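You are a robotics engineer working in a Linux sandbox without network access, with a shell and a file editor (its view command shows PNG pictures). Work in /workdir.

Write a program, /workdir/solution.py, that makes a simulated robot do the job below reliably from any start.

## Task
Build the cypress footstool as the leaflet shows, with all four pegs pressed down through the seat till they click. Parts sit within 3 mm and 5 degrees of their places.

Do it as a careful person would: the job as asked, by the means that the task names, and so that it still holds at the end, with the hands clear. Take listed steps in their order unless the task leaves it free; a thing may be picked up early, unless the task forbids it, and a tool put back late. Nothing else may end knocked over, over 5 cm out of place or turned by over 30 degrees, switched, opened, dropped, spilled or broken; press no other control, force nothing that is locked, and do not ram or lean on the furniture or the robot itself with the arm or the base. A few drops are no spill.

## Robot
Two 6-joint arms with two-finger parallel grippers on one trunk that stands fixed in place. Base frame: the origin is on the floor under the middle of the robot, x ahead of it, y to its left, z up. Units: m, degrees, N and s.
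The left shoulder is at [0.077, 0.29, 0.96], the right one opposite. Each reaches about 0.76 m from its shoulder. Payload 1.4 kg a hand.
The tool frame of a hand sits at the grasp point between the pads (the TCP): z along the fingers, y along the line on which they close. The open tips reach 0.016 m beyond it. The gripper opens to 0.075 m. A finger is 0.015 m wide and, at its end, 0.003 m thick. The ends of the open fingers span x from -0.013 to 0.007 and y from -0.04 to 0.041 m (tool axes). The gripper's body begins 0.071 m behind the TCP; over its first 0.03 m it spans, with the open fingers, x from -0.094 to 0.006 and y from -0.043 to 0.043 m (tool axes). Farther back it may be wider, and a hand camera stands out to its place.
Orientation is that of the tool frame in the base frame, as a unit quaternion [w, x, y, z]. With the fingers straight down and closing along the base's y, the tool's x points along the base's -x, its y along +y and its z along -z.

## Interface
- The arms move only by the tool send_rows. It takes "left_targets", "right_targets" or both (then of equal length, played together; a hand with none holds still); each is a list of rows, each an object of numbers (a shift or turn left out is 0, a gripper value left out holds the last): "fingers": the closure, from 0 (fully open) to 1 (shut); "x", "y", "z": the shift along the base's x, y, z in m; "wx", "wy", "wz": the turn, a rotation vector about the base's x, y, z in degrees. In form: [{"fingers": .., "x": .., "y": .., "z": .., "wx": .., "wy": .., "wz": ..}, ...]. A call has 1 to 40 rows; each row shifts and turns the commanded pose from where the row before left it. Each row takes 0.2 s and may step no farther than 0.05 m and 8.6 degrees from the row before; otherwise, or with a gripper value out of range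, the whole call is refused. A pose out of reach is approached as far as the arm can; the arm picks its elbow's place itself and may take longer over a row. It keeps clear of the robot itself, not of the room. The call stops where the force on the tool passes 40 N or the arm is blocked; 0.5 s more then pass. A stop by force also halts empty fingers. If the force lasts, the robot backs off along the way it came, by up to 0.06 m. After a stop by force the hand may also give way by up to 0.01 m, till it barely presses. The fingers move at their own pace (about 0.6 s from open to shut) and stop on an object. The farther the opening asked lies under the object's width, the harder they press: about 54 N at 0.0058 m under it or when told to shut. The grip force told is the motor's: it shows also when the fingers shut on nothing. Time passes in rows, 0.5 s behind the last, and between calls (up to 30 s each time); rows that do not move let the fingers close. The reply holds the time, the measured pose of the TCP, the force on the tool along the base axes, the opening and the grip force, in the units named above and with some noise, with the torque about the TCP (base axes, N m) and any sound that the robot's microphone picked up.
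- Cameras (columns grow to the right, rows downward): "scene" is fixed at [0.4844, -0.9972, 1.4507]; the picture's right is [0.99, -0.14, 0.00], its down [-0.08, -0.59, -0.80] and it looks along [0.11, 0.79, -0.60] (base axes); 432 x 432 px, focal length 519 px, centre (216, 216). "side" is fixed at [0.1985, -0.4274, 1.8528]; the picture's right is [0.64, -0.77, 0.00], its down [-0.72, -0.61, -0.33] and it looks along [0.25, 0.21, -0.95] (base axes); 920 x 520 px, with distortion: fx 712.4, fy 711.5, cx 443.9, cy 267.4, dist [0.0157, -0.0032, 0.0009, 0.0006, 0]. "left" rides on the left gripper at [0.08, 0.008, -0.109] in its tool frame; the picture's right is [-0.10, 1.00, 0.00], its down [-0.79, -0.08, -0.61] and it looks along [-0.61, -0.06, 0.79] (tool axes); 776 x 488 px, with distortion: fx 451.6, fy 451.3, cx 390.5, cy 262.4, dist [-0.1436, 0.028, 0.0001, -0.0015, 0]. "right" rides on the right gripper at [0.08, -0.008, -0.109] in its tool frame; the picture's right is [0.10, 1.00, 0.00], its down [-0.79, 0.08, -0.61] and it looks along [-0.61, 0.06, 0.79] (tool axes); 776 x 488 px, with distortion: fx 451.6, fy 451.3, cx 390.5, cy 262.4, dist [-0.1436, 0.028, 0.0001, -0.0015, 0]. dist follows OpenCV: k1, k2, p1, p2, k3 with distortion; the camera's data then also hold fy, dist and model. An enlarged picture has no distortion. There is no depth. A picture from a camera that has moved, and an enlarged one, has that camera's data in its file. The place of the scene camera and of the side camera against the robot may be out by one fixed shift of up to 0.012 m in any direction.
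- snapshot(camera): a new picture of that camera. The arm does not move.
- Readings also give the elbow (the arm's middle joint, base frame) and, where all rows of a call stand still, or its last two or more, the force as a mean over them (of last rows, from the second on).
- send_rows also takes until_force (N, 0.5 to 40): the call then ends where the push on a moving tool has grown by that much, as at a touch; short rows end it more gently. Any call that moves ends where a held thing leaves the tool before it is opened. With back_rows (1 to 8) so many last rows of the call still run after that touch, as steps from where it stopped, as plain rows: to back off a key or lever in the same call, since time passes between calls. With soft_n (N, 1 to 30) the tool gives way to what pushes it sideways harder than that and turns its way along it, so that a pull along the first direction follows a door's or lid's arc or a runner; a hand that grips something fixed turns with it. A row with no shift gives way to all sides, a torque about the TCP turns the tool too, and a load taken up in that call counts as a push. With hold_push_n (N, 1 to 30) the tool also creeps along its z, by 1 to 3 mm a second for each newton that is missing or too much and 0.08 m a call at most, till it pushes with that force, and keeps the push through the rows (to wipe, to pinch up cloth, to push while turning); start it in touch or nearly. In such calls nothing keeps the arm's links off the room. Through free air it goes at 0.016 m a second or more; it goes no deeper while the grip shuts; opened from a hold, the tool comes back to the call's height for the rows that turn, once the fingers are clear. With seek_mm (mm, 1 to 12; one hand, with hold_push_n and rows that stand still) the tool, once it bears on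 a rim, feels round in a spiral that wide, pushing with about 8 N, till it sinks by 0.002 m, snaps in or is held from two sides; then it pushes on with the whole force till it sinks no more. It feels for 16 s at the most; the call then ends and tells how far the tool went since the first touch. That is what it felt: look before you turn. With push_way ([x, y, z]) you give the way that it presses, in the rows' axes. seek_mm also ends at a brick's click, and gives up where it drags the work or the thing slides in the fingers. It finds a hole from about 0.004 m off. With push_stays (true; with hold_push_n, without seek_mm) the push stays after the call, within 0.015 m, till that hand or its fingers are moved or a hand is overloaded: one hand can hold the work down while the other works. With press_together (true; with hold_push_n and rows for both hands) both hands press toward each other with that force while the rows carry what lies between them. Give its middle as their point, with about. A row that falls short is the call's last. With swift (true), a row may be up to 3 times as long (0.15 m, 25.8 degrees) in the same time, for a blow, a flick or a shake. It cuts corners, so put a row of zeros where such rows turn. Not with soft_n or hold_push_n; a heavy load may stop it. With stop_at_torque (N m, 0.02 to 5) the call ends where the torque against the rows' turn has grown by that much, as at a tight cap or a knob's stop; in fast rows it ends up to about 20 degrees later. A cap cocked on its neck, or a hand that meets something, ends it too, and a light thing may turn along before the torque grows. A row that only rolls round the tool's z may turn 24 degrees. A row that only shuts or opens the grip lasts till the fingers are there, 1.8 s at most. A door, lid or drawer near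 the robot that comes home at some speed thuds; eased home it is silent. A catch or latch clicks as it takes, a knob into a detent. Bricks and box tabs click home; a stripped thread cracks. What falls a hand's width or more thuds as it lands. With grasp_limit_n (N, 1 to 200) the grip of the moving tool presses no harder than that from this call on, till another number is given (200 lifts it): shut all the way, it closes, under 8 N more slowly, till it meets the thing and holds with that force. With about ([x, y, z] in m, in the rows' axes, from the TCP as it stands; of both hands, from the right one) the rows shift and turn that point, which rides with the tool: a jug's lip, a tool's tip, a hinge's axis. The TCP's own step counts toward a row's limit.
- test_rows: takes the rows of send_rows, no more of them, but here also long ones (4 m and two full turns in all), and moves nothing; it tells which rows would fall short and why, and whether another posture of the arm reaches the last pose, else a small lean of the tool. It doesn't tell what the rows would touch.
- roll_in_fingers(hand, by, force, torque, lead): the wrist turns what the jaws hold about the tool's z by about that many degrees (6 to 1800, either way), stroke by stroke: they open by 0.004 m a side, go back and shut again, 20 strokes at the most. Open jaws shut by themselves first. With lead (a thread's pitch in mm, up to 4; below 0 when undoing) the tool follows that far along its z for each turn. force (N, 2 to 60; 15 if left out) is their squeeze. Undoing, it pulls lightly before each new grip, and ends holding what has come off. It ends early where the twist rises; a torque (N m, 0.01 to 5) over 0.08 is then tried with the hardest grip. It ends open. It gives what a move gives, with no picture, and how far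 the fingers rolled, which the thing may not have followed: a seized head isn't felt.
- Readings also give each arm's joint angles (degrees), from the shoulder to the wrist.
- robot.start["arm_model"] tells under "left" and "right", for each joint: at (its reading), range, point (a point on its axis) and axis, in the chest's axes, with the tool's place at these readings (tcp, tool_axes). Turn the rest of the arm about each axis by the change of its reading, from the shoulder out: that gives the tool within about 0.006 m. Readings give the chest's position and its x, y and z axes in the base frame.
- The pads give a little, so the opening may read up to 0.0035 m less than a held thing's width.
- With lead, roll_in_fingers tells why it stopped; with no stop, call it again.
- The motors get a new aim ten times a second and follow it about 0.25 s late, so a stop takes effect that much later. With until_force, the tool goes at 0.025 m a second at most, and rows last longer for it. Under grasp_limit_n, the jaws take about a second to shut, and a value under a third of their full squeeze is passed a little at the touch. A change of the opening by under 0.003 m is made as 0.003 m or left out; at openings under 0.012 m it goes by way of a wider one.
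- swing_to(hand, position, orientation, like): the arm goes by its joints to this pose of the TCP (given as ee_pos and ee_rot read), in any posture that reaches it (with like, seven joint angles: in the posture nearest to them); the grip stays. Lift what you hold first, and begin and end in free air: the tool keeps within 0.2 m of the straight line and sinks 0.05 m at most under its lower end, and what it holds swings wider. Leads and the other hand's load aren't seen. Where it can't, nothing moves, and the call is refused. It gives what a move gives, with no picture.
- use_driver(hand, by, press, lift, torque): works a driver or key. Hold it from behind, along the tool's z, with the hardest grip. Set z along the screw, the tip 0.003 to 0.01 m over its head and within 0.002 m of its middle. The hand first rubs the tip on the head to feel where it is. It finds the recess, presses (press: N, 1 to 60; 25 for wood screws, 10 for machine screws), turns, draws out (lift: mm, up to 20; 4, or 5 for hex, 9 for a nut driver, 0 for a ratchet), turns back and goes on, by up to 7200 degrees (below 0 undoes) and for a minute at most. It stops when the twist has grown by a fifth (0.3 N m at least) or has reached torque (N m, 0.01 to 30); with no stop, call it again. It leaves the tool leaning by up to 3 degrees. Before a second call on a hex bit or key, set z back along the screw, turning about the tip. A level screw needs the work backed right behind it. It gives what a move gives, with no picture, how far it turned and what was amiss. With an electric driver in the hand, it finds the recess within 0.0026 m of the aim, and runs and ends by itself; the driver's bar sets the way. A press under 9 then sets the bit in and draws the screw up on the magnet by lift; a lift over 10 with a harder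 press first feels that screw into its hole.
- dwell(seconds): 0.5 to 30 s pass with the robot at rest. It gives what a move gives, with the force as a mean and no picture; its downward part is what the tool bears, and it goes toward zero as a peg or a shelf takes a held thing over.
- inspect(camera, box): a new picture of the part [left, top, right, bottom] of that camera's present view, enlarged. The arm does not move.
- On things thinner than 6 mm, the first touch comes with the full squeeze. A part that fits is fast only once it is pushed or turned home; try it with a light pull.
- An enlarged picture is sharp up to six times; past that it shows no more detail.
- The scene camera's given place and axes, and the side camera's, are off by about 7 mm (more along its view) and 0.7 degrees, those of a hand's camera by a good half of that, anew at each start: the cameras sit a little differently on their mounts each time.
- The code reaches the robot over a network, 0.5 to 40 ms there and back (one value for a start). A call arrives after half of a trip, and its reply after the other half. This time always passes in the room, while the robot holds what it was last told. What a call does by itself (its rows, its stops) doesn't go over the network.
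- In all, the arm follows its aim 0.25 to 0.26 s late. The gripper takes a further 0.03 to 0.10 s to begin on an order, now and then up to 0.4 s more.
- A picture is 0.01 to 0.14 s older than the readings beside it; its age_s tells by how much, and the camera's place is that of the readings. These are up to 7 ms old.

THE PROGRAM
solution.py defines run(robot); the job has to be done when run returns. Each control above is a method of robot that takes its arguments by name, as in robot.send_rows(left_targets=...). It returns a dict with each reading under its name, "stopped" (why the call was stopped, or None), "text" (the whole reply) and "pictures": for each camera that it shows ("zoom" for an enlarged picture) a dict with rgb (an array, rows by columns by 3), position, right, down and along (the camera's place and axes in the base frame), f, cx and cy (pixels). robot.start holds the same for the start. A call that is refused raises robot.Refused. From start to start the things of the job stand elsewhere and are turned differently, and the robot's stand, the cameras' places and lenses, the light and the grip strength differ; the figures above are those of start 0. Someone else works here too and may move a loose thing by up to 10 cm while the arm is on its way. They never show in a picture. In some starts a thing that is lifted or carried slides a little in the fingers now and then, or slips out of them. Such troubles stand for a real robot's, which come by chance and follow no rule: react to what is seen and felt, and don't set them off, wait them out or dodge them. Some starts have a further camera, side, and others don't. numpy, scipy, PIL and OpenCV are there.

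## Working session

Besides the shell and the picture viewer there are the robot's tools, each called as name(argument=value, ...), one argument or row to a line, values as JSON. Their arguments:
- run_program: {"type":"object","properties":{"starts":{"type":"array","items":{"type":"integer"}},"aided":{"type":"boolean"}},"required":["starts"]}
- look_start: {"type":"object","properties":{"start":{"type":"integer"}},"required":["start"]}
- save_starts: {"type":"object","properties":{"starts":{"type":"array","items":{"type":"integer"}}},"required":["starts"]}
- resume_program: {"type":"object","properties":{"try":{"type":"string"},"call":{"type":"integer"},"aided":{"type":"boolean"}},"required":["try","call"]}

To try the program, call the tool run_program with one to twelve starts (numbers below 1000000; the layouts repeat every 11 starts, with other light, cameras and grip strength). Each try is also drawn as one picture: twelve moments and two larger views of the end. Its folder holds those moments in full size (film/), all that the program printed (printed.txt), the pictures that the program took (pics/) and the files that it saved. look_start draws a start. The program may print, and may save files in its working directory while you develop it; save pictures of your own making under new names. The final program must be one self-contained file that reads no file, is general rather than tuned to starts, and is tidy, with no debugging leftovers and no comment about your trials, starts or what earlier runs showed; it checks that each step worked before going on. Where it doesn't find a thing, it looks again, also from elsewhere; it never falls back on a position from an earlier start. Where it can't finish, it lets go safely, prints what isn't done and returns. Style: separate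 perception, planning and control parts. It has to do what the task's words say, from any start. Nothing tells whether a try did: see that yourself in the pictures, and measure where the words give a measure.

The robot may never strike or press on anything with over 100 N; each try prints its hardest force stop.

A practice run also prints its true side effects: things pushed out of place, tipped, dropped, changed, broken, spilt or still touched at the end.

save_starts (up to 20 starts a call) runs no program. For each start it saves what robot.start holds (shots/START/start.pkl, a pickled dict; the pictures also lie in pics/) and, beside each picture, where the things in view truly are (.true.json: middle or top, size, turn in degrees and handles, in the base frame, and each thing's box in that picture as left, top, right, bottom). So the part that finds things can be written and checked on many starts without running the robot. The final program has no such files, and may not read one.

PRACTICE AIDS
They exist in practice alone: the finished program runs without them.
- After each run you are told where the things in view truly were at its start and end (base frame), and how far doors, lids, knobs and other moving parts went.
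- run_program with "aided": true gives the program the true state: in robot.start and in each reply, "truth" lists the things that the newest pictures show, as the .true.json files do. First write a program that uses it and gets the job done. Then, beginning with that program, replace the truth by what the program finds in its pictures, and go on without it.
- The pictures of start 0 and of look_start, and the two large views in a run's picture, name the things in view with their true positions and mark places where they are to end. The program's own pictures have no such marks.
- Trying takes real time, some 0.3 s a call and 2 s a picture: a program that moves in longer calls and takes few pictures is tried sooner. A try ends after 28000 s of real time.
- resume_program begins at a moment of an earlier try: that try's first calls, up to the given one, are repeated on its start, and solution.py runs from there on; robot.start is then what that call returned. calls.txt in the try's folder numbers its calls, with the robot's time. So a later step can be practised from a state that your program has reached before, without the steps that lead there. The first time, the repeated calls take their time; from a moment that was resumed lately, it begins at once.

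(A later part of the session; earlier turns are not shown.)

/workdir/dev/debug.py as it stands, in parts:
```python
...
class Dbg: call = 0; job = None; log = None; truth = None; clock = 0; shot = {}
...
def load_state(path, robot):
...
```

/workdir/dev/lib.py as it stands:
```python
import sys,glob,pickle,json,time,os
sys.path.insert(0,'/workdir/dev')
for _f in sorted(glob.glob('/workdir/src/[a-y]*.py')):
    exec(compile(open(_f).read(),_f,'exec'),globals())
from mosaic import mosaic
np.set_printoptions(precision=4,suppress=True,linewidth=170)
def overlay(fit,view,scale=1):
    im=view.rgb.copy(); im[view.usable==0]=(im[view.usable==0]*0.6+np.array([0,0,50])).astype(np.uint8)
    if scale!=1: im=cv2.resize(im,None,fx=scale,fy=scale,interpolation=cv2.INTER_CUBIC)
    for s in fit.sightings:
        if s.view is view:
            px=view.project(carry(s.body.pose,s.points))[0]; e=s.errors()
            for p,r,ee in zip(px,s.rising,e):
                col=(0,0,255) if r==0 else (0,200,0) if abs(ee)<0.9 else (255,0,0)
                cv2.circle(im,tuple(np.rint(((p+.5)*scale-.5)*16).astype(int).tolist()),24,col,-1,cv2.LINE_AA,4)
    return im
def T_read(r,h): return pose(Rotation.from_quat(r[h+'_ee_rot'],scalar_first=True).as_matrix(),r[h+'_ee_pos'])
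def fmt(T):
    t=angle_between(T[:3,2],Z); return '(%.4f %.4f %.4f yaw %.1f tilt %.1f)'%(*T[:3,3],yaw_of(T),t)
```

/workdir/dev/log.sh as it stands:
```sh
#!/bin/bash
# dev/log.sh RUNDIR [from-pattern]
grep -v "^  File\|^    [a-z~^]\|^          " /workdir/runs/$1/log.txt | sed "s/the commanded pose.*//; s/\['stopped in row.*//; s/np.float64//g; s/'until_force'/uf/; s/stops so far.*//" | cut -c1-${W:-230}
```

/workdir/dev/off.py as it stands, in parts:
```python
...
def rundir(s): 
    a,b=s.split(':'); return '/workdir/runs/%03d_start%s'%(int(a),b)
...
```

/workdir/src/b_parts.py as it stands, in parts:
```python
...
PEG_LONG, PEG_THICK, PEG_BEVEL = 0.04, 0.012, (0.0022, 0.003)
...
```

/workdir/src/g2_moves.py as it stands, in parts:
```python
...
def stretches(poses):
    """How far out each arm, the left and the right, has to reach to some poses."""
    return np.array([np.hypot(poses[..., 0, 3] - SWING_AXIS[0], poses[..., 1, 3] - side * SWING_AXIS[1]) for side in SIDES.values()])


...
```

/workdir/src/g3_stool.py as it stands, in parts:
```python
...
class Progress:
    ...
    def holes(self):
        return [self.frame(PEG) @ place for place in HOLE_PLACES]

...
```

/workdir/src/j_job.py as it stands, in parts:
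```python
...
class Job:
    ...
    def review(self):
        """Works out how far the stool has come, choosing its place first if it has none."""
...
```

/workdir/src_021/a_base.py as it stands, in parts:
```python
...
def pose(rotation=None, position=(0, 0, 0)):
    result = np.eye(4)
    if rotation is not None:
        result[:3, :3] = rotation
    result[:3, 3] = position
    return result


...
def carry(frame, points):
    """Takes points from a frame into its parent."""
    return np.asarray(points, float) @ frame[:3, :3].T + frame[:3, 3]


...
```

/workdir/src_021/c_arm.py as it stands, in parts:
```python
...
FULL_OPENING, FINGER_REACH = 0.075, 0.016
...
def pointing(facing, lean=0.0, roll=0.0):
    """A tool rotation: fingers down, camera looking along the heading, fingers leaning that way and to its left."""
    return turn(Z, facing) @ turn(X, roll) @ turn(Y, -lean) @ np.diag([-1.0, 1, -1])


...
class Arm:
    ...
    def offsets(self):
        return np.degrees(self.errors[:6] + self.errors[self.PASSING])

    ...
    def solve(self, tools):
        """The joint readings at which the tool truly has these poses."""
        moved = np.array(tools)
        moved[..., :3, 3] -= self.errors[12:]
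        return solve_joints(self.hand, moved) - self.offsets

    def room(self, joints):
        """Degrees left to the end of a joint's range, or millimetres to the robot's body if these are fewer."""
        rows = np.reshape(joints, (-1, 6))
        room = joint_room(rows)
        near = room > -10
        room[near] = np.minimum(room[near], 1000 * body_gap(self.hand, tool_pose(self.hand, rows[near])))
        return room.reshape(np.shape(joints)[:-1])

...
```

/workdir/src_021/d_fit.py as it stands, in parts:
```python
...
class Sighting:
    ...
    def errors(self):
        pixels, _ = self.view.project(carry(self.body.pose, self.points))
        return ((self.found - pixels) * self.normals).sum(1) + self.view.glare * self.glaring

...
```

```bash
cd /workdir; W=150 dev/log.sh 027_start70 | grep -E "^(= site|!!|shove|press|take|drag|put_down|let_go)" | cut -c1-150; grep -h "leant\|TROUBLE" runs/027_start*/log.txt | cut -c1-150 | head -30
```

```text
= site [520.0 -75.0 740.0] y120.0 t0.0 built 0   
take right peg [473.1 -41.7 746.0] y-172.2 t90.0  
put_down right  
let_go right  
= site [520.0 -75.0 740.0] y120.0 t0.0 built 0   
take right peg [651.8 -187.4 746.0] y-5.4 t90.0  
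put_down right  
let_go right  
!! TROUBLE at 49 the peg is not where it was expected < transfer put_down look
= site [520.0 -75.0 740.0] y120.0 t0.0 built 0   
take right leg [606.0 -24.2 740.0] y118.5 t0.0  
put_down right  
let_go right  
= site [521.6 -71.1 740.0] y121.0 t0.0 built 1 leg[-0.0 0.0 -0.0] y-0.0 t0.0   
take right rail [482.5 -137.7 740.0] y19.4 t0.0  
put_down right  
let_go right  
= site [521.9 -71.4 740.0] y121.2 t0.0 built 1 leg[0.0 0.0 0.0] y-0.0 t0.0   
take right leg [458.1 -392.7 740.0] y87.1 t0.0  
!! TROUBLE at 114 the leg slipped out of the fingers < transfer fit_in bring approach travel follow send
= site [521.6 -71.6 740.0] y121.0 t0.0 built 1 leg[0.0 0.0 -0.0] y0.0 t0.0   
take right leg [537.3 -359.1 740.0] y113.0 t0.0  
let_go right  
= site [521.8 -71.6 740.0] y120.9 t0.0 built 2 leg[0.1 0.1 0.0] y0.1 t0.0 leg[-0.0 -0.1 -0.1] y-0.6 t0.0   
take left rail [405.9 -239.4 740.0] y100.1 t0.0  
let_go left  
= site [521.7 -71.4 740.0] y120.9 t0.0 built 3 leg[0.1 0.1 0.1] y0.1 t0.0 rail[-0.1 -0.5 0.9] y0.0 t0.3 leg[-0.1 -0.1 -0.1] y-0.6 t0.0   
take left peg [475.7 227.8 746.0] y-164.6 t90.0  
put_down left  
let_go left  
= site [521.8 -71.3 740.0] y120.9 t0.0 built 3 leg[0.2 0.1 0.0] y0.0 t0.0 rail[-0.1 -0.6 1.0] y0.0 t0.6 leg[-0.2 -0.1 0.0] y-0.5 t0.0   
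take right peg [521.6 116.3 746.0] y108.3 t89.9  
put_down right  
let_go right  
= site [521.8 -71.4 740.0] y120.9 t0.0 built 3 leg[0.1 0.1 -0.0] y-0.1 t0.0 rail[-0.2 -0.4 1.1] y0.2 t0.6 leg[-0.1 -0.1 -0.0] y-0.4 t0.0   
drag  
= site [521.8 -71.3 740.0] y120.9 t0.0 built 3 leg[0.0 0.1 0.0] y-0.0 t0.0 rail[-0.1 -0.5 1.1] y0.1 t0.6 leg[-0.0 -0.1 0.0] y-0.5 t0.0   
take left seat [582.9 240.5 740.0] y68.0 t0.0  
!! TROUBLE at 294 the seat is not where it was expected < transfer fit_in line_up look
put_down left  
let_go left  
= site [521.9 -70.8 740.0] y120.8 t0.0 built 3 leg[0.3 0.1 0.0] y0.1 t0.0 rail[-0.5 0.2 1.2] y0.2 t0.9 leg[-0.4 -0.1 -0.0] y-0.5 t0.0   
take left seat [583.0 179.3 740.0] y47.8 t0.0  
put_down left  
let_go left  
= site [521.9 -70.9 740.0] y121.0 t0.0 built 3 leg[0.1 0.1 0.1] y0.1 t0.0 rail[-0.3 0.2 1.2] y-0.0 t0.8 leg[-0.2 -0.1 -0.0] y-0.7 t0.0   
take left seat [605.2 182.2 740.0] y-60.0 t0.0  
let_go left  
= site [521.5 -71.0 740.0] y121.0 t0.0 built 3 seat[-0.2 -1.6 0.0] y-0.0 t0.0 leg[-0.0 0.1 0.0] y-0.1 t0.0 rail[-0.6 -1.0 1.0] y-0.0 t1.0 leg[-0.1 -0.
take left seat [523.0 -70.3 868.0] y-59.1 t0.0  
let_go left  
= site [521.5 -71.2 740.0] y121.0 t0.0 built 4 leg[0.1 -0.0 0.0] y0.0 t0.0 leg[0.4 -0.2 -0.0] y0.2 t0.0 rail[0.1 -1.3 1.0] y-0.1 t1.1 seat[0.0 -0.0 -0
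take right peg [453.6 -234.9 746.0] y-152.1 t90.0  
let_go right  
= site [521.6 -71.0 740.0] y121.1 t0.0 built 4 leg[-0.1 -0.0 -0.0] y-0.1 t0.0 leg[0.2 0.2 -0.0] y0.1 t0.0 rail[-0.1 -1.1 0.9] y-0.2 t1.1 seat[-0.1 0.1
press   stool [521.6 -71.0 740.0] y-58.9 t0.0 
= site [521.1 -71.1 740.0] y121.3 t0.0 built 4  {1} 
take left peg [454.5 302.1 746.0] y32.6 t90.0  
let_go left  
= site [521.7 -70.9 740.0] y121.1 t0.1 built 4 {2: 24.2} {1} 
press   stool [521.7 -70.9 740.0] y-58.9 t0.1 
= site [521.1 -70.5 740.0] y121.1 t0.0 built 4  {1, 2} 
take right peg [608.9 -327.7 746.0] y-28.2 t90.0  
let_go right  
= site [521.7 -71.0 740.0] y121.0 t0.0 built 4 {0: 24.4} {1, 2} 
!! TROUBLE at 542 no hand can press a peg home < press plan_press
= site [522.0 -71.1 740.0] y121.0 t0.0 built 4 {0: 24.8} {1, 2} 
!! TROUBLE at 549 no hand can press a peg home < press plan_press
= site [522.0 -71.1 740.0] y121.1 t0.0 built 4 {0: 25.0} {1, 2} 
!! TROUBLE at 553 no hand can press a peg home < press plan_press
!! TROUBLE at 9 the peg is not where it was expected < transfer take grasp look
!! TROUBLE at 58 the rail is not where it was < glance
!! TROUBLE at 212 the peg slipped out of the fingers < transfer take settle slide send
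!! TROUBLE at 49 the peg is not where it was expected < transfer put_down look
!! TROUBLE at 114 the leg slipped out of the fingers < transfer fit_in bring approach travel follow send
!! TROUBLE at 294 the seat is not where it was expected < transfer fit_in line_up look
!! TROUBLE at 542 no hand can press a peg home < press plan_press
!! TROUBLE at 549 no hand can press a peg home < press plan_press
!! TROUBLE at 553 no hand can press a peg home < press plan_press
!! TROUBLE at 189 the stool is not where it was expected < transfer fit_in look
!! TROUBLE at 313 the peg slipped out of the fingers < transfer fit_in bring approach travel follow send
!! TROUBLE at 125 the seat slipped out of the fingers < transfer fit_in bring approach travel follow send
!! TROUBLE at 164 the right arm fell short of its aim < transfer fit_in bring approach travel follow send
!! TROUBLE at 47 the seat is not where it was < glance
!! TROUBLE at 435 the peg slipped out of the fingers < transfer take settle slide send
!! TROUBLE at 529 the peg is not where it was < glance
!! TROUBLE at 632 a peg did not click < press
```

```bash
cd /workdir; W=160 dev/log.sh 027_start81 | grep -B22 "TROUBLE at 632" | cut -c1-160; cd dev; cat > t4.py <<'E'
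from off import *
d=rundir('27:70')
job,_=load_state(f'{d}/ck/move549.pkl',None); Dbg.job=job; job.review(); pr=job.progress
hole=pr.holes()[0]; print(fmt(hole), stretches(hole))
for arm in job.arms:
    print(arm.hand, arm.offsets.round(1), arm.errors[12:])
    for lean in (18,24,30,36,42,48):
        best=[]
        for facing in range(0,360,15):
            rotation, tip = pointing(facing, lean), np.array([0.0045, 0, FINGER_REACH])
            tools = np.array([pose(rotation, carry(hole, Z * height) - rotation @ tip) for height in (0.0, PEG_LONG)])
            best.append((arm.room(arm.solve(tools)).min(),facing, arm.solve(tools)[1].round(0)))
        print(lean,max(best,key=lambda b:b[0]))
E
python t4.py
```

```text
   611 828s r n1 cmd[0.0 0.0 0.0] 0.0d got[-0.3 0.1 -1.0] F[1 -0 -0] w32.3 g0    
   612 829s r n4 cmd[-8.1 -33.6 33.0] 0.2d got[-8.0 -34.8 32.6] F[-1 0 -0] w32.3 g0    
 look 615 rlc 0.7s P 0.94/48 d[0.9 -0.1 -0.9] 0.5 S 0.97/618 tool r[0.5 1.2 0.2] 0.1 s[2 3 4]
== step at call 615 829s 20:24:06
= site [501.1 -99.2 740.0] y120.5 t0.0 built 4 {0: 23.4} {1, 2, 3} 
park left    
   616 832s l n5 cmd[-2.6 0.9 -64.1] 18.4d got[-2.6 2.2 -64.2] F[1 -1 -0] w74.9 g0    
press   stool [501.1 -99.2 740.0] y-59.5 t0.0 
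   617 837s r n22 cmd[12.4 43.2 -5.8] 131.3d got[12.6 43.8 -4.5] F[-3 -1 -0] w0.0 g35    
 look 618 r 0.2s S 0.85/114 d[0.5 -0.0 0.0] 0.1 tool r[2.2 2.0 -2.4] 0.9 s[3 5 5]
   619 839s r n4 cmd[-1.3 0.9 -16.6] 1.1d got[-1.1 0.6 -17.2] F[2 1 1] w0.0 g34 {uf: 20.0}   
 look 620 r 0.2s S 0.86/106 tool r[-0.0 0.1 -0.6] 0.1 s[2 2 3]
   621 840s r n1 cmd[0.1 0.4 -1.1] 0.6d got[-0.2 -0.3 -1.1] F[1 1 -1] w0.0 g34    
   622 841s r n1 cmd[0.2 0.5 -0.0] 0.2d got[0.0 0.2 -1.0] F[1 0 1] w0.0 g35    
   623 841s r n1 cmd[0.3 0.4 0.5] 0.2d got[0.0 0.5 0.2] F[-0 0 -1] w0.0 g34    
   624 843s r n4 cmd[-2.2 -0.5 -2.9] 0.7d got[-2.4 -1.2 -0.9] F[-0 0 0] w0.0 g35    
   625 844s r n4 cmd[-1.7 -0.4 -3.0] 0.6d got[-0.4 -0.1 -2.6] F[1 1 2] w0.0 g35    
   626 846s r n5 cmd[-1.5 -0.4 -4.5] 0.5d got[-0.3 1.0 -3.1] F[-0 0 4] w0.0 g35    
   627 847s r n5 cmd[-1.4 -0.3 -4.8] 0.4d got[-1.5 -0.5 -4.3] F[-1 -1 2] w0.0 g34    
   628 849s r n6 cmd[6.8 1.7 4.4] 2.2d got[3.8 1.1 2.2] F[3 1 0] w0.0 g35    
   629 850s r n5 cmd[1.5 0.1 24.1] 0.2d got[2.9 0.2 24.1] F[-2 -1 -1] w0.0 g35    
 look 632 rlc 0.7s P 0.91/32 d[-0.4 -0.1 -7.1] 0.4 S 0.89/535 d[0.0 0.3 0.0] 0.0 tool l[1.1 0.1 -1.8] 0.3 s[2 2 2] r[0.2 2.7 -0.4] 0.5 s[2 4 4]
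!! TROUBLE at 632 a peg did not click < press
(0.6053 -0.1202 0.8900 yaw 121.0 tilt 0.0) [0.6884 0.5741]
left [-0.3 -0.3 -0.5  2.9  0.5 -1.9] [ 0.0058  0.0105 -0.0019]
18 (np.float64(-90.0), 0, array([-39.,  nan,  nan,  nan,  11., -36.]))
24 (np.float64(-90.0), 0, array([-40.,  nan,  nan,  nan,  15., -36.]))
30 (np.float64(-90.0), 0, array([-41.,  nan,  nan,  nan,  19., -35.]))
36 (np.float64(-90.0), 0, array([-42.,  nan,  nan,  nan,  23., -35.]))
42 (np.float64(-90.0), 0, array([-43.,  nan,  nan,  nan,  27., -33.]))
48 (np.float64(-90.0), 0, array([-44.,  nan,  nan,  nan,  31., -32.]))
right [-0.5 -0.2 -0.6  2.1  1.3  1.3] [ 0.0005  0.0038 -0.0009]
18 (np.float64(-90.0), 0, array([19., nan, nan, nan, -7., 16.]))
24 (np.float64(-90.0), 0, array([19., nan, nan, nan, -9., 16.]))
30 (np.float64(-6.242569607270937), 15, array([ 19.,  61., -66.,  64.,  -3.,   1.]))
36 (np.float64(22.945422926894828), 15, array([ 19.,  46., -37.,  44.,  -3.,   1.]))
42 (np.float64(38.34378758096253), 15, array([ 19.,  39., -22.,  30.,  -4.,   1.]))
48 (np.float64(50.300035291103214), 15, array([ 19.,  34., -10.,  17.,  -4.,   1.]))
```

```bash
cd /workdir && ls src dev && wc -l src/* && cat src/g2_moves.py
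```

```text
dev:
__pycache__
back.py
build.py
ctl0.py
debug.py
det1.py
drops.py
ed
edit.py
exp1.py
fing.py
fstat.py
kin.py
kin0.py
layouts.py
lib.py
log.sh
meas.pkl
meas.py
meas2.pkl
meas2.py
meas3.py
mosaic.py
off.py
plan1.py
red1.py
regress.py
res_auto.py
slide.py
sup1.py
surv1.py
t1.py
t2.py
t3.py
t35.py
t4.py
t5.py
t6.py
ways.py
world0.pkl
world1.pkl
world10.pkl
world16.pkl
world2.pkl
world3.pkl
world4.pkl
world5.pkl
world6.pkl
world7.pkl
world8.pkl
world9.pkl

src:
a_base.py
b_parts.py
c_arm.py
d_fit.py
e_find.py
f_world.py
g1_space.py
g2_moves.py
g3_stool.py
h_control.py
i_skills.py
j_job.py
z_main.py
   125 src/a_base.py
   237 src/b_parts.py
   251 src/c_arm.py
   420 src/d_fit.py
   133 src/e_find.py
   314 src/f_world.py
   311 src/g1_space.py
   505 src/g2_moves.py
    94 src/g3_stool.py
   148 src/h_control.py
   260 src/i_skills.py
   211 src/j_job.py
     8 src/z_main.py
  3017 total
# ======================================================================================
# Planning, second part: where to build, and which hand takes what where.
# A layout maps bodies to poses; a site is the pose of the finished stool.
# ======================================================================================

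STOOL_ROOM = Shape([(STOOL.low, STOOL.high)])
PEG_STARTED = 0.011  # how deep a peg is put into its hole before it is let go
PEG_POSES = np.array([upright(0, 0, PEG_LONG / 2 - PEG_STARTED, yaw) @ pose(turn(X, flip)) for yaw in range(0, 360, 15) for flip in (0, 180)])
LEG_FIT, PART_FIT = (0.0014, 0.8), (0.0025, 2.0)  # m and degrees by which the second leg and other boards may be off
LIFT = 0.022
RISE = {LEG: LIFT, RAIL: 0.064, SEAT: 0.03, PEG: 0.028}  # how far above its place in the stool a part is first brought
LEAST_CLEARANCE, EASY_CLEARANCE = 0.001, 0.012
SKEWS = np.array([pose(turn(X, degrees)) for degrees in (0, 22, -22)])  # the pads square a lying peg that is taken askew
ASKEW = 0.5  # the cost of that
HAND_OVER = 1.2  # the cost of putting a thing down and taking it again
JIGGLE = 0.012  # more than the rail lets a leg slide along its groove


@dataclass
class Step:
    """A part that still has to go into the stool, with the places (in the stool's frame) that would do."""

    body: Body
    places: list

    def goals(self, site):
        """Pairs of a place's number and a pose of the part there."""
        ways = PEG_POSES if self.body.shape is PEG else [np.eye(4), HALF_TURN]
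        return [(k, site @ place @ way) for k, place in enumerate(self.places) for way in ways]


@dataclass
class Move:
    """One arm takes a body to a goal: into the stool if place is given, else to a spot on the table."""

    arm: Arm
    body: Body
    grip: Grip
    goal: np.ndarray
    cost: float
    place: np.ndarray = None

    def tools(self):
        return [self.grip.hover(self.body.pose), self.grip.hover(self.goal), self.goal @ self.grip.tool]


@dataclass
class Drag:
    """One arm hooks its shut fingers into a slot of the seat and draws it over the table."""

    arm: Arm
    body: Body
    hook: np.ndarray  # the tool in the seat's frame
    pull: np.ndarray  # in the seat's frame
    goal: np.ndarray
    cost: float

    def tools(self):
        return [self.body.pose @ self.hook, self.goal @ self.hook]


@dataclass
class Shove:
    """One arm grips the stool by its seat and slides it through some poses."""

    arm: Arm
    body: Body
    grip: Grip
    goals: list

    def tools(self):
        return [self.grip.hover(self.body.pose), self.goals[-1] @ self.grip.tool]


@dataclass
class Press:
    """One arm pushes a peg home with its shut fingers."""

    arm: Arm
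    body: Body
    rotation: np.ndarray
    tip: np.ndarray  # the point of the tool that bears on the peg


class NoPlan(Exception):
    pass


def standing(layout, *without):
    return [(body.shape, where) for body, where in layout.items() if body not in without]


def stretches(poses):
    """How far out each arm, the left and the right, has to reach to some poses."""
    return np.array([np.hypot(poses[..., 0, 3] - SWING_AXIS[0], poses[..., 1, 3] - side * SWING_AXIS[1]) for side in SIDES.values()])


def crowding(clearance):
    return np.inf if clearance < LEAST_CLEARANCE else 0.5 * max(0.0, 1 - clearance / EASY_CLEARANCE)


@cache
def grip_tables(shape):
    grips = GRIPS[shape]
    return (np.array([grip.tool for grip in grips]), np.array([grip.hover(np.eye(4)) for grip in grips]),
            np.array([grip.cost for grip in grips]))


def grip_reach(arm, shape, poses, rise):
    """For each pose of a part and each grip, the cost of reaching it there, over it and lifted."""
    tools, hovers, _ = grip_tables(shape)
    poses = np.asarray(poses)
    costs = np.full((len(poses), len(tools)), np.inf)
    at, grip = np.nonzero(poses[:, 2, :3] @ tools[:, :3, 2].T < -0.6)
    worst = np.zeros(len(at))
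    for frames, lift in ((tools, rise), (hovers, 0.0), (tools, 0.0)):
        reached = poses[at] @ frames[grip]
        reached[:, 2, 3] += lift
        worst = np.maximum(worst, reach_costs(arm, reached))
        at, grip, worst = (column[np.isfinite(worst)] for column in (at, grip, worst))
    costs[at, grip] = worst
    return costs


def grip_crowding(arm, grip, where, obstacles):
    return crowding(arm_clearance(arm, [where @ grip.tool, grip.hover(where)], grip.opening, obstacles))


def cheapest(costs, extra, tries=60):
    """The index and sum for which costs plus a slowly computed extra is least; (None, infinity) if there is none."""
    best, least = None, np.inf
    for flat in np.argsort(costs, axis=None)[:tries]:
        index = np.unravel_index(flat, costs.shape)
        if costs[index] >= least:
            break
        total = costs[index] + extra(*index)
        if total < least:
            best, least = index, total
    return best, least


def footprints(shape, poses):
    """Points over the outline of a part, on the table, for each of its poses."""
    poses, shares = np.asarray(poses), np.linspace(0, 1, 12)[:, None]
    loops = shape.corners[[[0, 1, 3, 2, 0], [0, 1, 5, 4, 0], [0, 2, 6, 4, 0]]]
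    outlines = np.array([np.vstack([a + shares * (b - a) for a, b in zip(loop, loop[1:])]) for loop in loops])
    points = spread_over(poses, outlines[np.abs(poses[:, 2, :3]).argmax(1)])
    points[..., 2] = TABLE + 0.004
    return points


def floor_gaps(shape, poses, obstacles):
    """How far a part at each pose stands from the nearest of the obstacles."""
    poses = np.asarray(poses)
    gaps = clearances(footprints(shape, poses), obstacles).min(1)
    for other, where in obstacles:
        if other is PEG:
            local = np.einsum("nij,ni->nj", poses[:, :3, :3], where[:3, 3] - poses[:, :3, 3])
            gaps[((local > shape.low - 0.01) & (local < shape.high + 0.01)).all(1)] = 0
    return gaps


class Planner:
    def __init__(self, arms, table):
        self.arms, self.table = arms, table
        self.spots = {}

    def _edge_costs(self, x, height):
        """What it costs to hold a peg this high and this near to the table's edge, where it would be lost if it slipped."""
        return 2.5 * self.table.brink(x, height)

    def _site_costs(self, sites):
        """The cost of holes that lie near the table's edge, or too far out for a hand to press from straight above."""
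        holes = sites[:, None] @ HOLE_PLACES
        return (12 * (stretches(holes).min(0) - 0.48).clip(0) + self._edge_costs(holes[..., 0, 3], STOOL.high[2])).sum(1)

    def choose_site(self, layout, parts):
        """The site that needs the fewest and easiest moves, and the legs in the order in which to place them."""
        legs, rail, seat, pegs = parts
        grid = itertools.product(np.arange(0.3, 0.58, 0.02), np.arange(-0.4, 0.41, 0.025), range(0, 180, 15))
        sites = [upright(x, y, TABLE, yaw) for x, y, yaw in grid]
        sites += [layout[leg] @ place for leg in legs if layout[leg][2, 2] > 0.99 for place in LEG_PLACES]
        sites = np.array(sites)
        fixtures = [(body.shape, where) for body, where in layout.items() if body.shape not in GRIPS]
        sites = sites[self.table.holds(footprints(STOOL, sites), 0.005) & (floor_gaps(STOOL, sites, fixtures) > 0.015)]
        ranked = self._rank(layout, parts, sites)
        outcomes = []
        for site, order in ranked[:30]:
            steps = [Step(leg, [place]) for leg, place in order] + [Step(rail, [RAIL_PLACE]), Step(seat, [SEAT_PLACE])]
            steps = [step for step in steps if not is_at(layout[step.body], site @ step.places[0], *LEG_FIT)]
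            try:
                moves = list(self.plan(layout, site, steps + [Step(peg, HOLE_PLACES) for peg in pegs]))
            except NoPlan:
                continue
            outcomes.append((sum(move.cost for move in moves) + self._site_costs(site[None])[0], site, order))
            if len(outcomes) == 5:
                break
        if not outcomes:
            raise NoPlan("there is no place to build that the arms can serve")
        return min(outcomes, key=lambda outcome: outcome[0])[1:]

    def _rank(self, layout, parts, sites):
        """Sites that differ from each other, with the legs' places, by a rough cost that looks at reach alone."""
        legs, rail, seat, pegs = parts
        holes = np.stack([[grip_reach(arm, PEG, (sites[:, None] @ hole @ PEG_POSES[::2]).reshape(-1, 4, 4), RISE[PEG])
                           .reshape(len(sites), -1).min(1) for arm in self.arms] for hole in HOLE_PLACES])
        served = np.isfinite(holes.min(1)).all(0)
        sites, holes = sites[served], holes[..., served]
        if len(sites) == 0:
            return []
        takes = [[self._taking(arm, layout, peg, slanted=True).min() for arm in self.arms] for peg in pegs]
        takes = np.minimum(takes, HAND_OVER + 0.2)
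        costs = self._site_costs(sites)
        costs += np.min([sum((holes[k] + take[:, None]).min(0) for k, take in zip(order, takes))
                        for order in itertools.permutations(range(4), len(pegs))], 0)

        def rough(body, place):
            takes = np.array([self._taking(arm, layout, body) for arm in self.arms])
            puts = np.array([np.minimum(*[grip_reach(arm, body.shape, sites @ place @ way, RISE[body.shape])
                                          for way in (np.eye(4), HALF_TURN)]) for arm in self.arms])
            puts = puts + grip_tables(body.shape)[2]
            cost = np.minimum((puts + takes[:, None]).min((0, 2)), puts.min((0, 2)) + min(takes.min(), 1.0) + HAND_OVER) + 1
            return np.where([is_at(layout[body], site @ place, *LEG_FIT) for site in sites] if body in legs else False, 0, cost)

        by_leg = np.array([[rough(leg, place) for place in LEG_PLACES] for leg in legs])
        pairings = np.array([by_leg[0, 0] + by_leg[1, 1], by_leg[0, 1] + by_leg[1, 0]])
        costs += pairings.min(0) + rough(rail, RAIL_PLACE) + rough(seat, SEAT_PLACE)
        for body in [rail, seat, *pegs]:
            costs += HAND_OVER * (floor_gaps(STOOL, sites, [(body.shape, layout[body])]) < 0.015)
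        ranked = []
        for k in np.argsort(costs):
            if not np.isfinite(costs[k]) or len(ranked) == 30:
                break
            if all(norm(sites[k, :2, 3] - site[:2, 3]) > 0.035 or abs(wrap(yaw_of(sites[k]) - yaw_of(site), 180)) > 20 for site, _ in ranked):
                order = list(zip(legs, LEG_PLACES[::-1] if pairings[:, k].argmin() else LEG_PLACES))
                ranked.append((sites[k], sorted(order, key=lambda pair: norm((layout[pair[0]] - sites[k] @ pair[1])[:2, 3]))))
        return ranked

    def plan(self, layout, site, steps):
        """Yields the moves that finish the stool: first those that make room, from the top down, then the steps in their order."""
        layout, steps = dict(layout), list(steps)
        for k, step in sorted(enumerate(steps), key=lambda entry: -max(layout[entry[1].body][2, 3], TABLE + 0.07)):
            if self._in_the_way(layout, site, step.body, steps[:k]):
                yield from self._done(layout, self._set_aside(layout, site, step, steps[:k]))
        while steps:
            choices = [(step, self._direct(layout, site, step)) for step in (steps if steps[0].body.shape is PEG else steps[:1])]
            for step, move in sorted(choices, key=lambda pair: pair[1].cost if pair[1] else np.inf):
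                moves, trial = [], dict(layout)
                for _ in range(3):
                    cost = move.cost if move else np.inf
                    if cost < 1.4 + HAND_OVER or not (detour := self._detour(trial, site, step, [], cost)):
                        break
                    moves += self._done(trial, detour)
                    move = self._direct(trial, site, step)
                if move:
                    break
            else:
                raise NoPlan(f"no hand can bring the {NAMES[step.body.shape]} to its place")
            yield from self._done(layout, moves + [move])
            steps = [Step(other.body, [place for place in other.places if place is not move.place]) for other in steps if other is not step]

    def handiest_turn(self, layout, peg):
        """A peg on end is the same from all sides: its pose, turned so that a hand takes it most easily."""
        options = [layout[peg] @ pose(turn(Z, yaw)) for yaw in range(0, 360, 20)]
        return min(options, key=lambda where: min(self._taking(arm, {**layout, peg: where}, peg).min() for arm in self.arms))

    def way_back(self, layout, arm):
        """Where a hand can put down what it holds: where it took it from, or the nearest spot on the table that is still free."""
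        shape, origin, others = arm.load.shape, arm.origin, standing(layout, arm.load)
        if not on_table(shape, origin):
            return origin
        steps = np.linspace(-0.12, 0.12, 13)
        changes = sorted(itertools.product(steps, steps, range(-60, 61, 20)), key=lambda change: norm(np.multiply(change, [1, 1, 0.002])))
        spots = np.array([pose(turn(Z, yaw) @ origin[:3, :3], origin[:3, 3] + [x, y, 0]) for x, y, yaw in changes])
        tools = spots @ inverse(arm.in_hand)
        free = self.table.holds(footprints(shape, spots), 0.005) & (floor_gaps(shape, spots, others) > 0.003)
        free &= np.isfinite(reach_costs(arm, tools) + reach_costs(arm, raised(tools, LIFT)))
        return next((spot for spot, tool in zip(spots[free], raised(tools[free], LIFT / 2))
                     if arm_clearance(arm, [tool], arm.grip.opening, others) > LEAST_CLEARANCE), origin)

    def uncover(self, layout, stool, step):
        """A slide of the stool over the table, to where a peg that lies under it or against it can be put in."""
        where, others = layout[stool], standing(layout, stool, step.body)
        for length, way in itertools.product((0.03, 0.06, 0.09, 0.13), (90, 270, 60, 120, 240, 300, 0, 180)):
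            swept = np.array([where @ shift(*turn(Z, way)[:, 0] * length * share) for share in np.linspace(0.1, 1, 10)])
            brushed = clearances(step.body.corners, [(STOOL, passed) for passed in swept[2:]]).min() < 0.001
            if brushed or floor_gaps(STOOL, swept, others).min() < 0.005 or not self.table.holds(footprints(STOOL, swept[-1:]), 0.02)[0]:
                continue
            goal, moved = swept[-1], {**layout, stool: swept[-1]}
            try:
                shove = self._shove(layout, stool, [goal])
                *_, last = self.plan(moved, goal, [step])
                self.plan_press(moved, step.body, goal @ last.place)
                return shove
            except NoPlan:
                continue
        raise NoPlan("a peg lies where no hand can take it")

    def jiggle(self, layout, stool):
        """A slide of the seat to and fro along its grooves, so that a peg finds the hole of a leg that has stayed behind."""
        return self._shove(layout, stool, [layout[stool] @ shift(y=side * JIGGLE) for side in (1, -1)])

    def _shove(self, layout, stool, goals):
        costs = np.array([self._taking(arm, layout, stool) + grip_reach(arm, STOOL, goals, LIFT).max(0) for arm in self.arms])
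        best, _ = cheapest(costs + grip_tables(STOOL)[2],
                           lambda arm, grip: grip_crowding(self.arms[arm], GRIPS[STOOL][grip], goals[-1], standing(layout, stool)))
        if best is None:
            raise NoPlan("no hand can slide the stool")
        return Shove(self.arms[best[0]], stool, GRIPS[STOOL][best[1]], goals)

    def plan_press(self, layout, peg, hole):
        """The way to press a peg home that is the most upright and loads the wrist the least."""
        options = []
        for arm, facing, lean in itertools.product(self.arms, range(0, 360, 15), (0, 6, 12, 18, 24, 30, -8)):
            rotation, tip = pointing(facing, lean), np.array([0.0045 * np.clip(lean / 10, -1, 1), 0, FINGER_REACH])
            tools = np.array([pose(rotation, carry(hole, Z * height) - rotation @ tip) for height in (0.0, PEG_LONG)])
            cost = reach_costs(arm, tools).max() + abs(lean) / 40
            if np.isfinite(cost):
                joints = arm.solve(tools[0])
                cost += norm(joint_give(arm.hand, joints, tip, -4 * Z)[3:]) + np.abs(joints - arm.joints).sum() / 900
            options.append((cost, tools, Press(arm, peg, rotation, tip)))
        obstacles = standing(layout, peg)
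        best, _ = cheapest(np.array([option[0] for option in options]),
                           lambda k: crowding(arm_clearance(options[k][2].arm, raised(options[k][1], 0.016), 0.0, obstacles)))
        if best is None:
            raise NoPlan("no hand can press a peg home")
        return options[best[0]][2]

    @staticmethod
    def _done(layout, moves):
        for move in moves:
            yield move
            layout[move.body] = move.goal

    @staticmethod
    def _built(site, steps):
        """The parts that these steps will have added to the stool."""
        return [(step.body.shape, site @ step.places[0]) for step in steps if step.body.shape is not PEG]

    def _in_the_way(self, layout, site, body, earlier):
        """Whether a body lies where earlier steps put their parts, or could not be taken once they have."""
        built = self._built(site, earlier)
        if not built:
            return False
        shadows = [(shape, pose(where[:3, :3], (*where[:2, 3], TABLE))) for shape, where in built]
        if floor_gaps(body.shape, [layout[body]], shadows)[0] < 0.008:
            return True
        later = {other: where for other, where in layout.items() if other.shape not in GRIPS or other is body}
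        return all(np.isinf(self._taking(arm, later, body, built)).all() for arm in self.arms) and \
            any(np.isfinite(self._taking(arm, later, body)).any() for arm in self.arms)

    def _taking(self, arm, layout, body, more=(), slanted=False):
        """For each grip, the cost of taking a body from where it is."""
        return self._taking_askew(arm, layout, body, more, slanted).min(0)

    @staticmethod
    def _taking_askew(arm, layout, body, more=(), slanted=False):
        """The same for each skew of the hand that will do for this body."""
        grips, where = GRIPS[body.shape], layout[body]
        skews = SKEWS if body.shape is PEG and not on_end(where) else SKEWS[:1]
        costs = grip_reach(arm, body.shape, where @ skews, LIFT)
        costs[1:] += [ASKEW if grip.opening - grip.width > 0.019 else np.inf for grip in grips]
        obstacles = standing(layout, body) + list(more)
        if body.shape is PEG and where[2, 3] > TABLE + PEG_THICK:
            where = raised(where, 0.008)
        for way, k in np.argwhere(np.isfinite(costs)):
            useful = (abs(grips[k].tool[2, 2]) > 0.6 or not slanted) and (way == 0 or costs[way, k] < costs[0, k])
            costs[way, k] += grip_crowding(arm, grips[k], where @ skews[way], obstacles) if useful else np.inf
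        return costs

    def _move(self, arm, layout, body, grip_number, *outcome):
        skew = SKEWS[self._taking_askew(arm, layout, body)[:, grip_number].argmin()]
        grip = GRIPS[body.shape][grip_number]
        return Move(arm, body, replace(grip, tool=skew @ grip.tool), *outcome)

    @staticmethod
    def _putting(arm, site, step, obstacles):
        """For each grip, the cost of putting a part into the stool."""
        shape, goals = step.body.shape, [goal for _, goal in step.goals(site)]
        return [cheapest(costs, lambda goal: grip_crowding(arm, grip, goals[goal], obstacles), 12)[1]
                for grip, costs in zip(GRIPS[shape], grip_reach(arm, shape, goals, RISE[shape]).T)]

    def _direct(self, layout, site, step):
        """The best move that takes a part straight into the stool, if there is one. Holes that are hard for the other hand go first."""
        body, grips = step.body, GRIPS[step.body.shape]
        numbers, goals = zip(*step.goals(site))
        obstacles = standing(layout, body)
        puts = np.array([grip_reach(arm, body.shape, goals, RISE[body.shape]) for arm in self.arms])
        takes = np.array([self._taking(arm, layout, body) if np.isfinite(put).any() else put[0] for arm, put in zip(self.arms, puts)])
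        about_turns = [metres < 0.05 and degrees > 170 for metres, degrees in (distance(layout[body], goal) for goal in goals)]
        costs = puts + takes[:, None] + grip_tables(body.shape)[2] + 1 + np.c_[about_turns]
        urgency = 6 * (body.shape is PEG) * (stretches(np.array(goals))[::-1] - 0.45).clip(0)
        best, cost = cheapest(costs - urgency[..., None],
                              lambda arm, goal, grip: grip_crowding(self.arms[arm], grips[grip], goals[goal], obstacles))
        if best is None:
            return None
        arm, goal, grip = best
        return self._move(self.arms[arm], layout, body, grip, goals[goal], cost + urgency[arm, goal], step.places[numbers[goal]])

    def _set_aside(self, layout, site, step, earlier):
        moves = self._detour(layout, site, step, self._built(site, earlier), np.inf)
        if not moves:
            raise NoPlan(f"the {NAMES[step.body.shape]} cannot be moved out of the way")
        return moves

    def _spots(self, shape, fallen):
        """Poses on the table at which a part may be put down, and what each grip costs each arm there."""
        if (shape, fallen) not in self.spots:
            rests = [turn(Y, 90)] if shape is PEG else [np.eye(3)]
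            if fallen:
                rests += [rotation for rest in FALLEN[shape] for rotation in (rest[:3, :3], rest[:3, :3].T)]
            rests = [shift(*-(rest @ shape.middle) * [1, 1, 0]) @ levelled(shape, pose(rest)) for rest in rests]
            grid = itertools.product(np.arange(0.28, 0.62, 0.025), np.arange(-0.45, 0.46, 0.03 + 0.015 * fallen), range(0, 360, 20))
            spots = (np.array([upright(x, y, 0, yaw) for x, y, yaw in grid])[:, None] @ np.array(rests)).reshape(-1, 4, 4)
            spots = spots[self.table.holds(footprints(shape, spots), 0.03 if shape is PEG else 0.01)]
            self.spots[shape, fallen] = spots, np.array([grip_reach(arm, shape, spots, LIFT) for arm in self.arms])
        return self.spots[shape, fallen]

    def _detour(self, layout, site, step, built, limit):
        """Moves that leave a part where a hand can take it straight into the stool, once these parts are built."""
        body, grips = step.body, GRIPS[step.body.shape]
        grip_costs = grip_tables(body.shape)[2]
        takes = np.array([self._taking(arm, layout, body) for arm in self.arms]) + grip_costs / 2
        if body.shape is SEAT and np.isinf(takes).all():
            return self._draw_near(layout, site, step, built)
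        others = standing(layout, body)
        puts = np.array([self._putting(arm, site, step, built or others) for arm in self.arms]) + grip_costs
        fallen = bool(body.shape is not PEG and layout[body][2, 2] < 0.9)
        spots, reach = self._spots(body.shape, fallen)
        usable = np.flatnonzero(np.isfinite(reach + takes[:, None]).any((0, 2)) & np.isfinite(reach + puts[:, None]).any((0, 2)) | fallen)
        gaps = floor_gaps(body.shape, spots[usable], others + built + [(STOOL_ROOM, site)])
        spots, reach, gaps = spots[usable[gaps > 0.015]], reach[:, usable[gaps > 0.015]], gaps[gaps > 0.015]
        if len(spots) == 0:
            return []
        for _ in range(2 * fallen):
            onward = (reach + puts[:, None]).min((0, 2)) + HAND_OVER
            puts = np.minimum(puts, (reach + onward[:, None]).min(1) + grip_costs / 2)
        downs, ups = reach + takes[:, None], 2 * reach + puts[:, None]
        for options, obstacles in ((ups, others + built), (downs, others)):
            spot, grip = np.nonzero(np.isfinite(options).any(0))
            blocked = clearances(spread_over(spots[spot] @ grip_tables(body.shape)[0][grip], HAND_CORNERS), obstacles).min(1) < 0.012
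            options[:, spot[blocked], grip[blocked]] = np.inf
        costs = downs.min((0, 2)) + ups.min((0, 2)) + 12 * np.maximum(0.045 - gaps, 0)
        costs += 0.5 * np.linalg.norm(spots[:, :2, 3] - layout[body][:2, 3], axis=1)
        costs += (body.shape is PEG) * self._edge_costs(spots[:, 0, 3] - PEG_LONG / 2, 0.06)
        chosen = {}

        def crowding_at(spot):
            extra = 0
            for options, obstacles, weight in ((ups, others + built, 2), (downs, others, 1)):
                chosen[spot], cost = cheapest(options[:, spot], lambda arm, k: weight * grip_crowding(self.arms[arm], grips[k], spots[spot], obstacles), 6)
                extra += cost - options[:, spot].min()
                if np.isinf(extra):
                    break
            return extra

        best, cost = cheapest(costs, crowding_at, 40)
        if best is None or cost + HAND_OVER + 1 >= limit:
            return []
        arm, grip = chosen[best[0]]
        return [self._move(self.arms[arm], layout, body, grip, spots[best[0]], HAND_OVER + downs[arm, best[0], grip])]

    def _draw_near(self, layout, site, step, built):
        """Moves that drag the seat to where it can be gripped, after taking away the pegs that lie in its way."""
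        seat, where = step.body, layout[step.body]
        options = []
        for arm, (hook, way) in itertools.product(self.arms, seat_hooks()):
            for length in (0.06, 0.09, 0.12, 0.15):
                goal = where @ shift(*way * length)
                tools = np.array([where @ hook, shift(z=0.03) @ where @ hook, goal @ hook, shift(z=0.03) @ goal @ hook])
                options.append((reach_costs(arm, tools).max() + 3 * length - hook[2, 2], arm, hook, way * length, goal))
        for cost, arm, hook, pull, goal in sorted((option for option in options if np.isfinite(option[0])), key=lambda option: option[0]):
            if (grip_reach(arm, SEAT, [goal], LIFT)[0] + grip_tables(SEAT)[2]).min() > 0.75:
                continue
            swept = [(SEAT, between(where, goal, share)) for share in (0.35, 0.7, 1.0)]
            blocking = [body for body in layout if body is not seat and floor_gaps(body.shape, [layout[body]], swept)[0] < 0.006]
            if any(body.shape is not PEG for body in blocking) or floor_gaps(SEAT, [goal], built)[0] < 0.02:
                continue
            if arm_clearance(arm, [where @ hook, goal @ hook], 0.0, standing(layout, seat)) < EASY_CLEARANCE:
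                continue
            moves, cleared = [], dict(layout)
            for peg in blocking:
                moves += self._detour(cleared, site, Step(peg, HOLE_PLACES), [(STOOL_ROOM, site), *swept], np.inf)
                cleared.update({move.body: move.goal for move in moves})
            if len(moves) == len(blocking):
                return moves + [Drag(arm, seat, hook, pull, goal, cost)]
        return []


@cache
def seat_hooks():
    """Poses of shut fingers in a slot of the seat, each with a way in which they can draw it."""
    hooks = []
    skin, room = hand_skin(0.0)
    slants = [(lean, 0) for lean in (0, 15, 30, 40)] + [(0, side * roll) for roll in (15, 30, 40) for side in (-1, 1)]
    for side, facing, (lean, roll) in itertools.product((-1, 1), range(0, 360, 30), slants):
        rotation = pointing(facing, lean, roll)
        tips = skin @ rotation.T
        tips = tips[tips[:, 2] < tips[:, 2].min() + 0.015]
        middle = (tips.min(0) + tips.max(0)) / 2
        for x, way in ((0.0, side * Y), (-0.02, -X), (0.02, X)):
            hook = pose(rotation, (x - middle[0], side * (SLOT_INNER + SLOT_OUTER) / 2 - middle[1], SEAT_THICK - 0.012 - tips[:, 2].min()))
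            if rotation[:, 2] @ way < 0.1 and (clearances(carry(hook, skin), [(SEAT, np.eye(4))]) >= room).all():
                hooks.append((hook, way))
    return hooks
```

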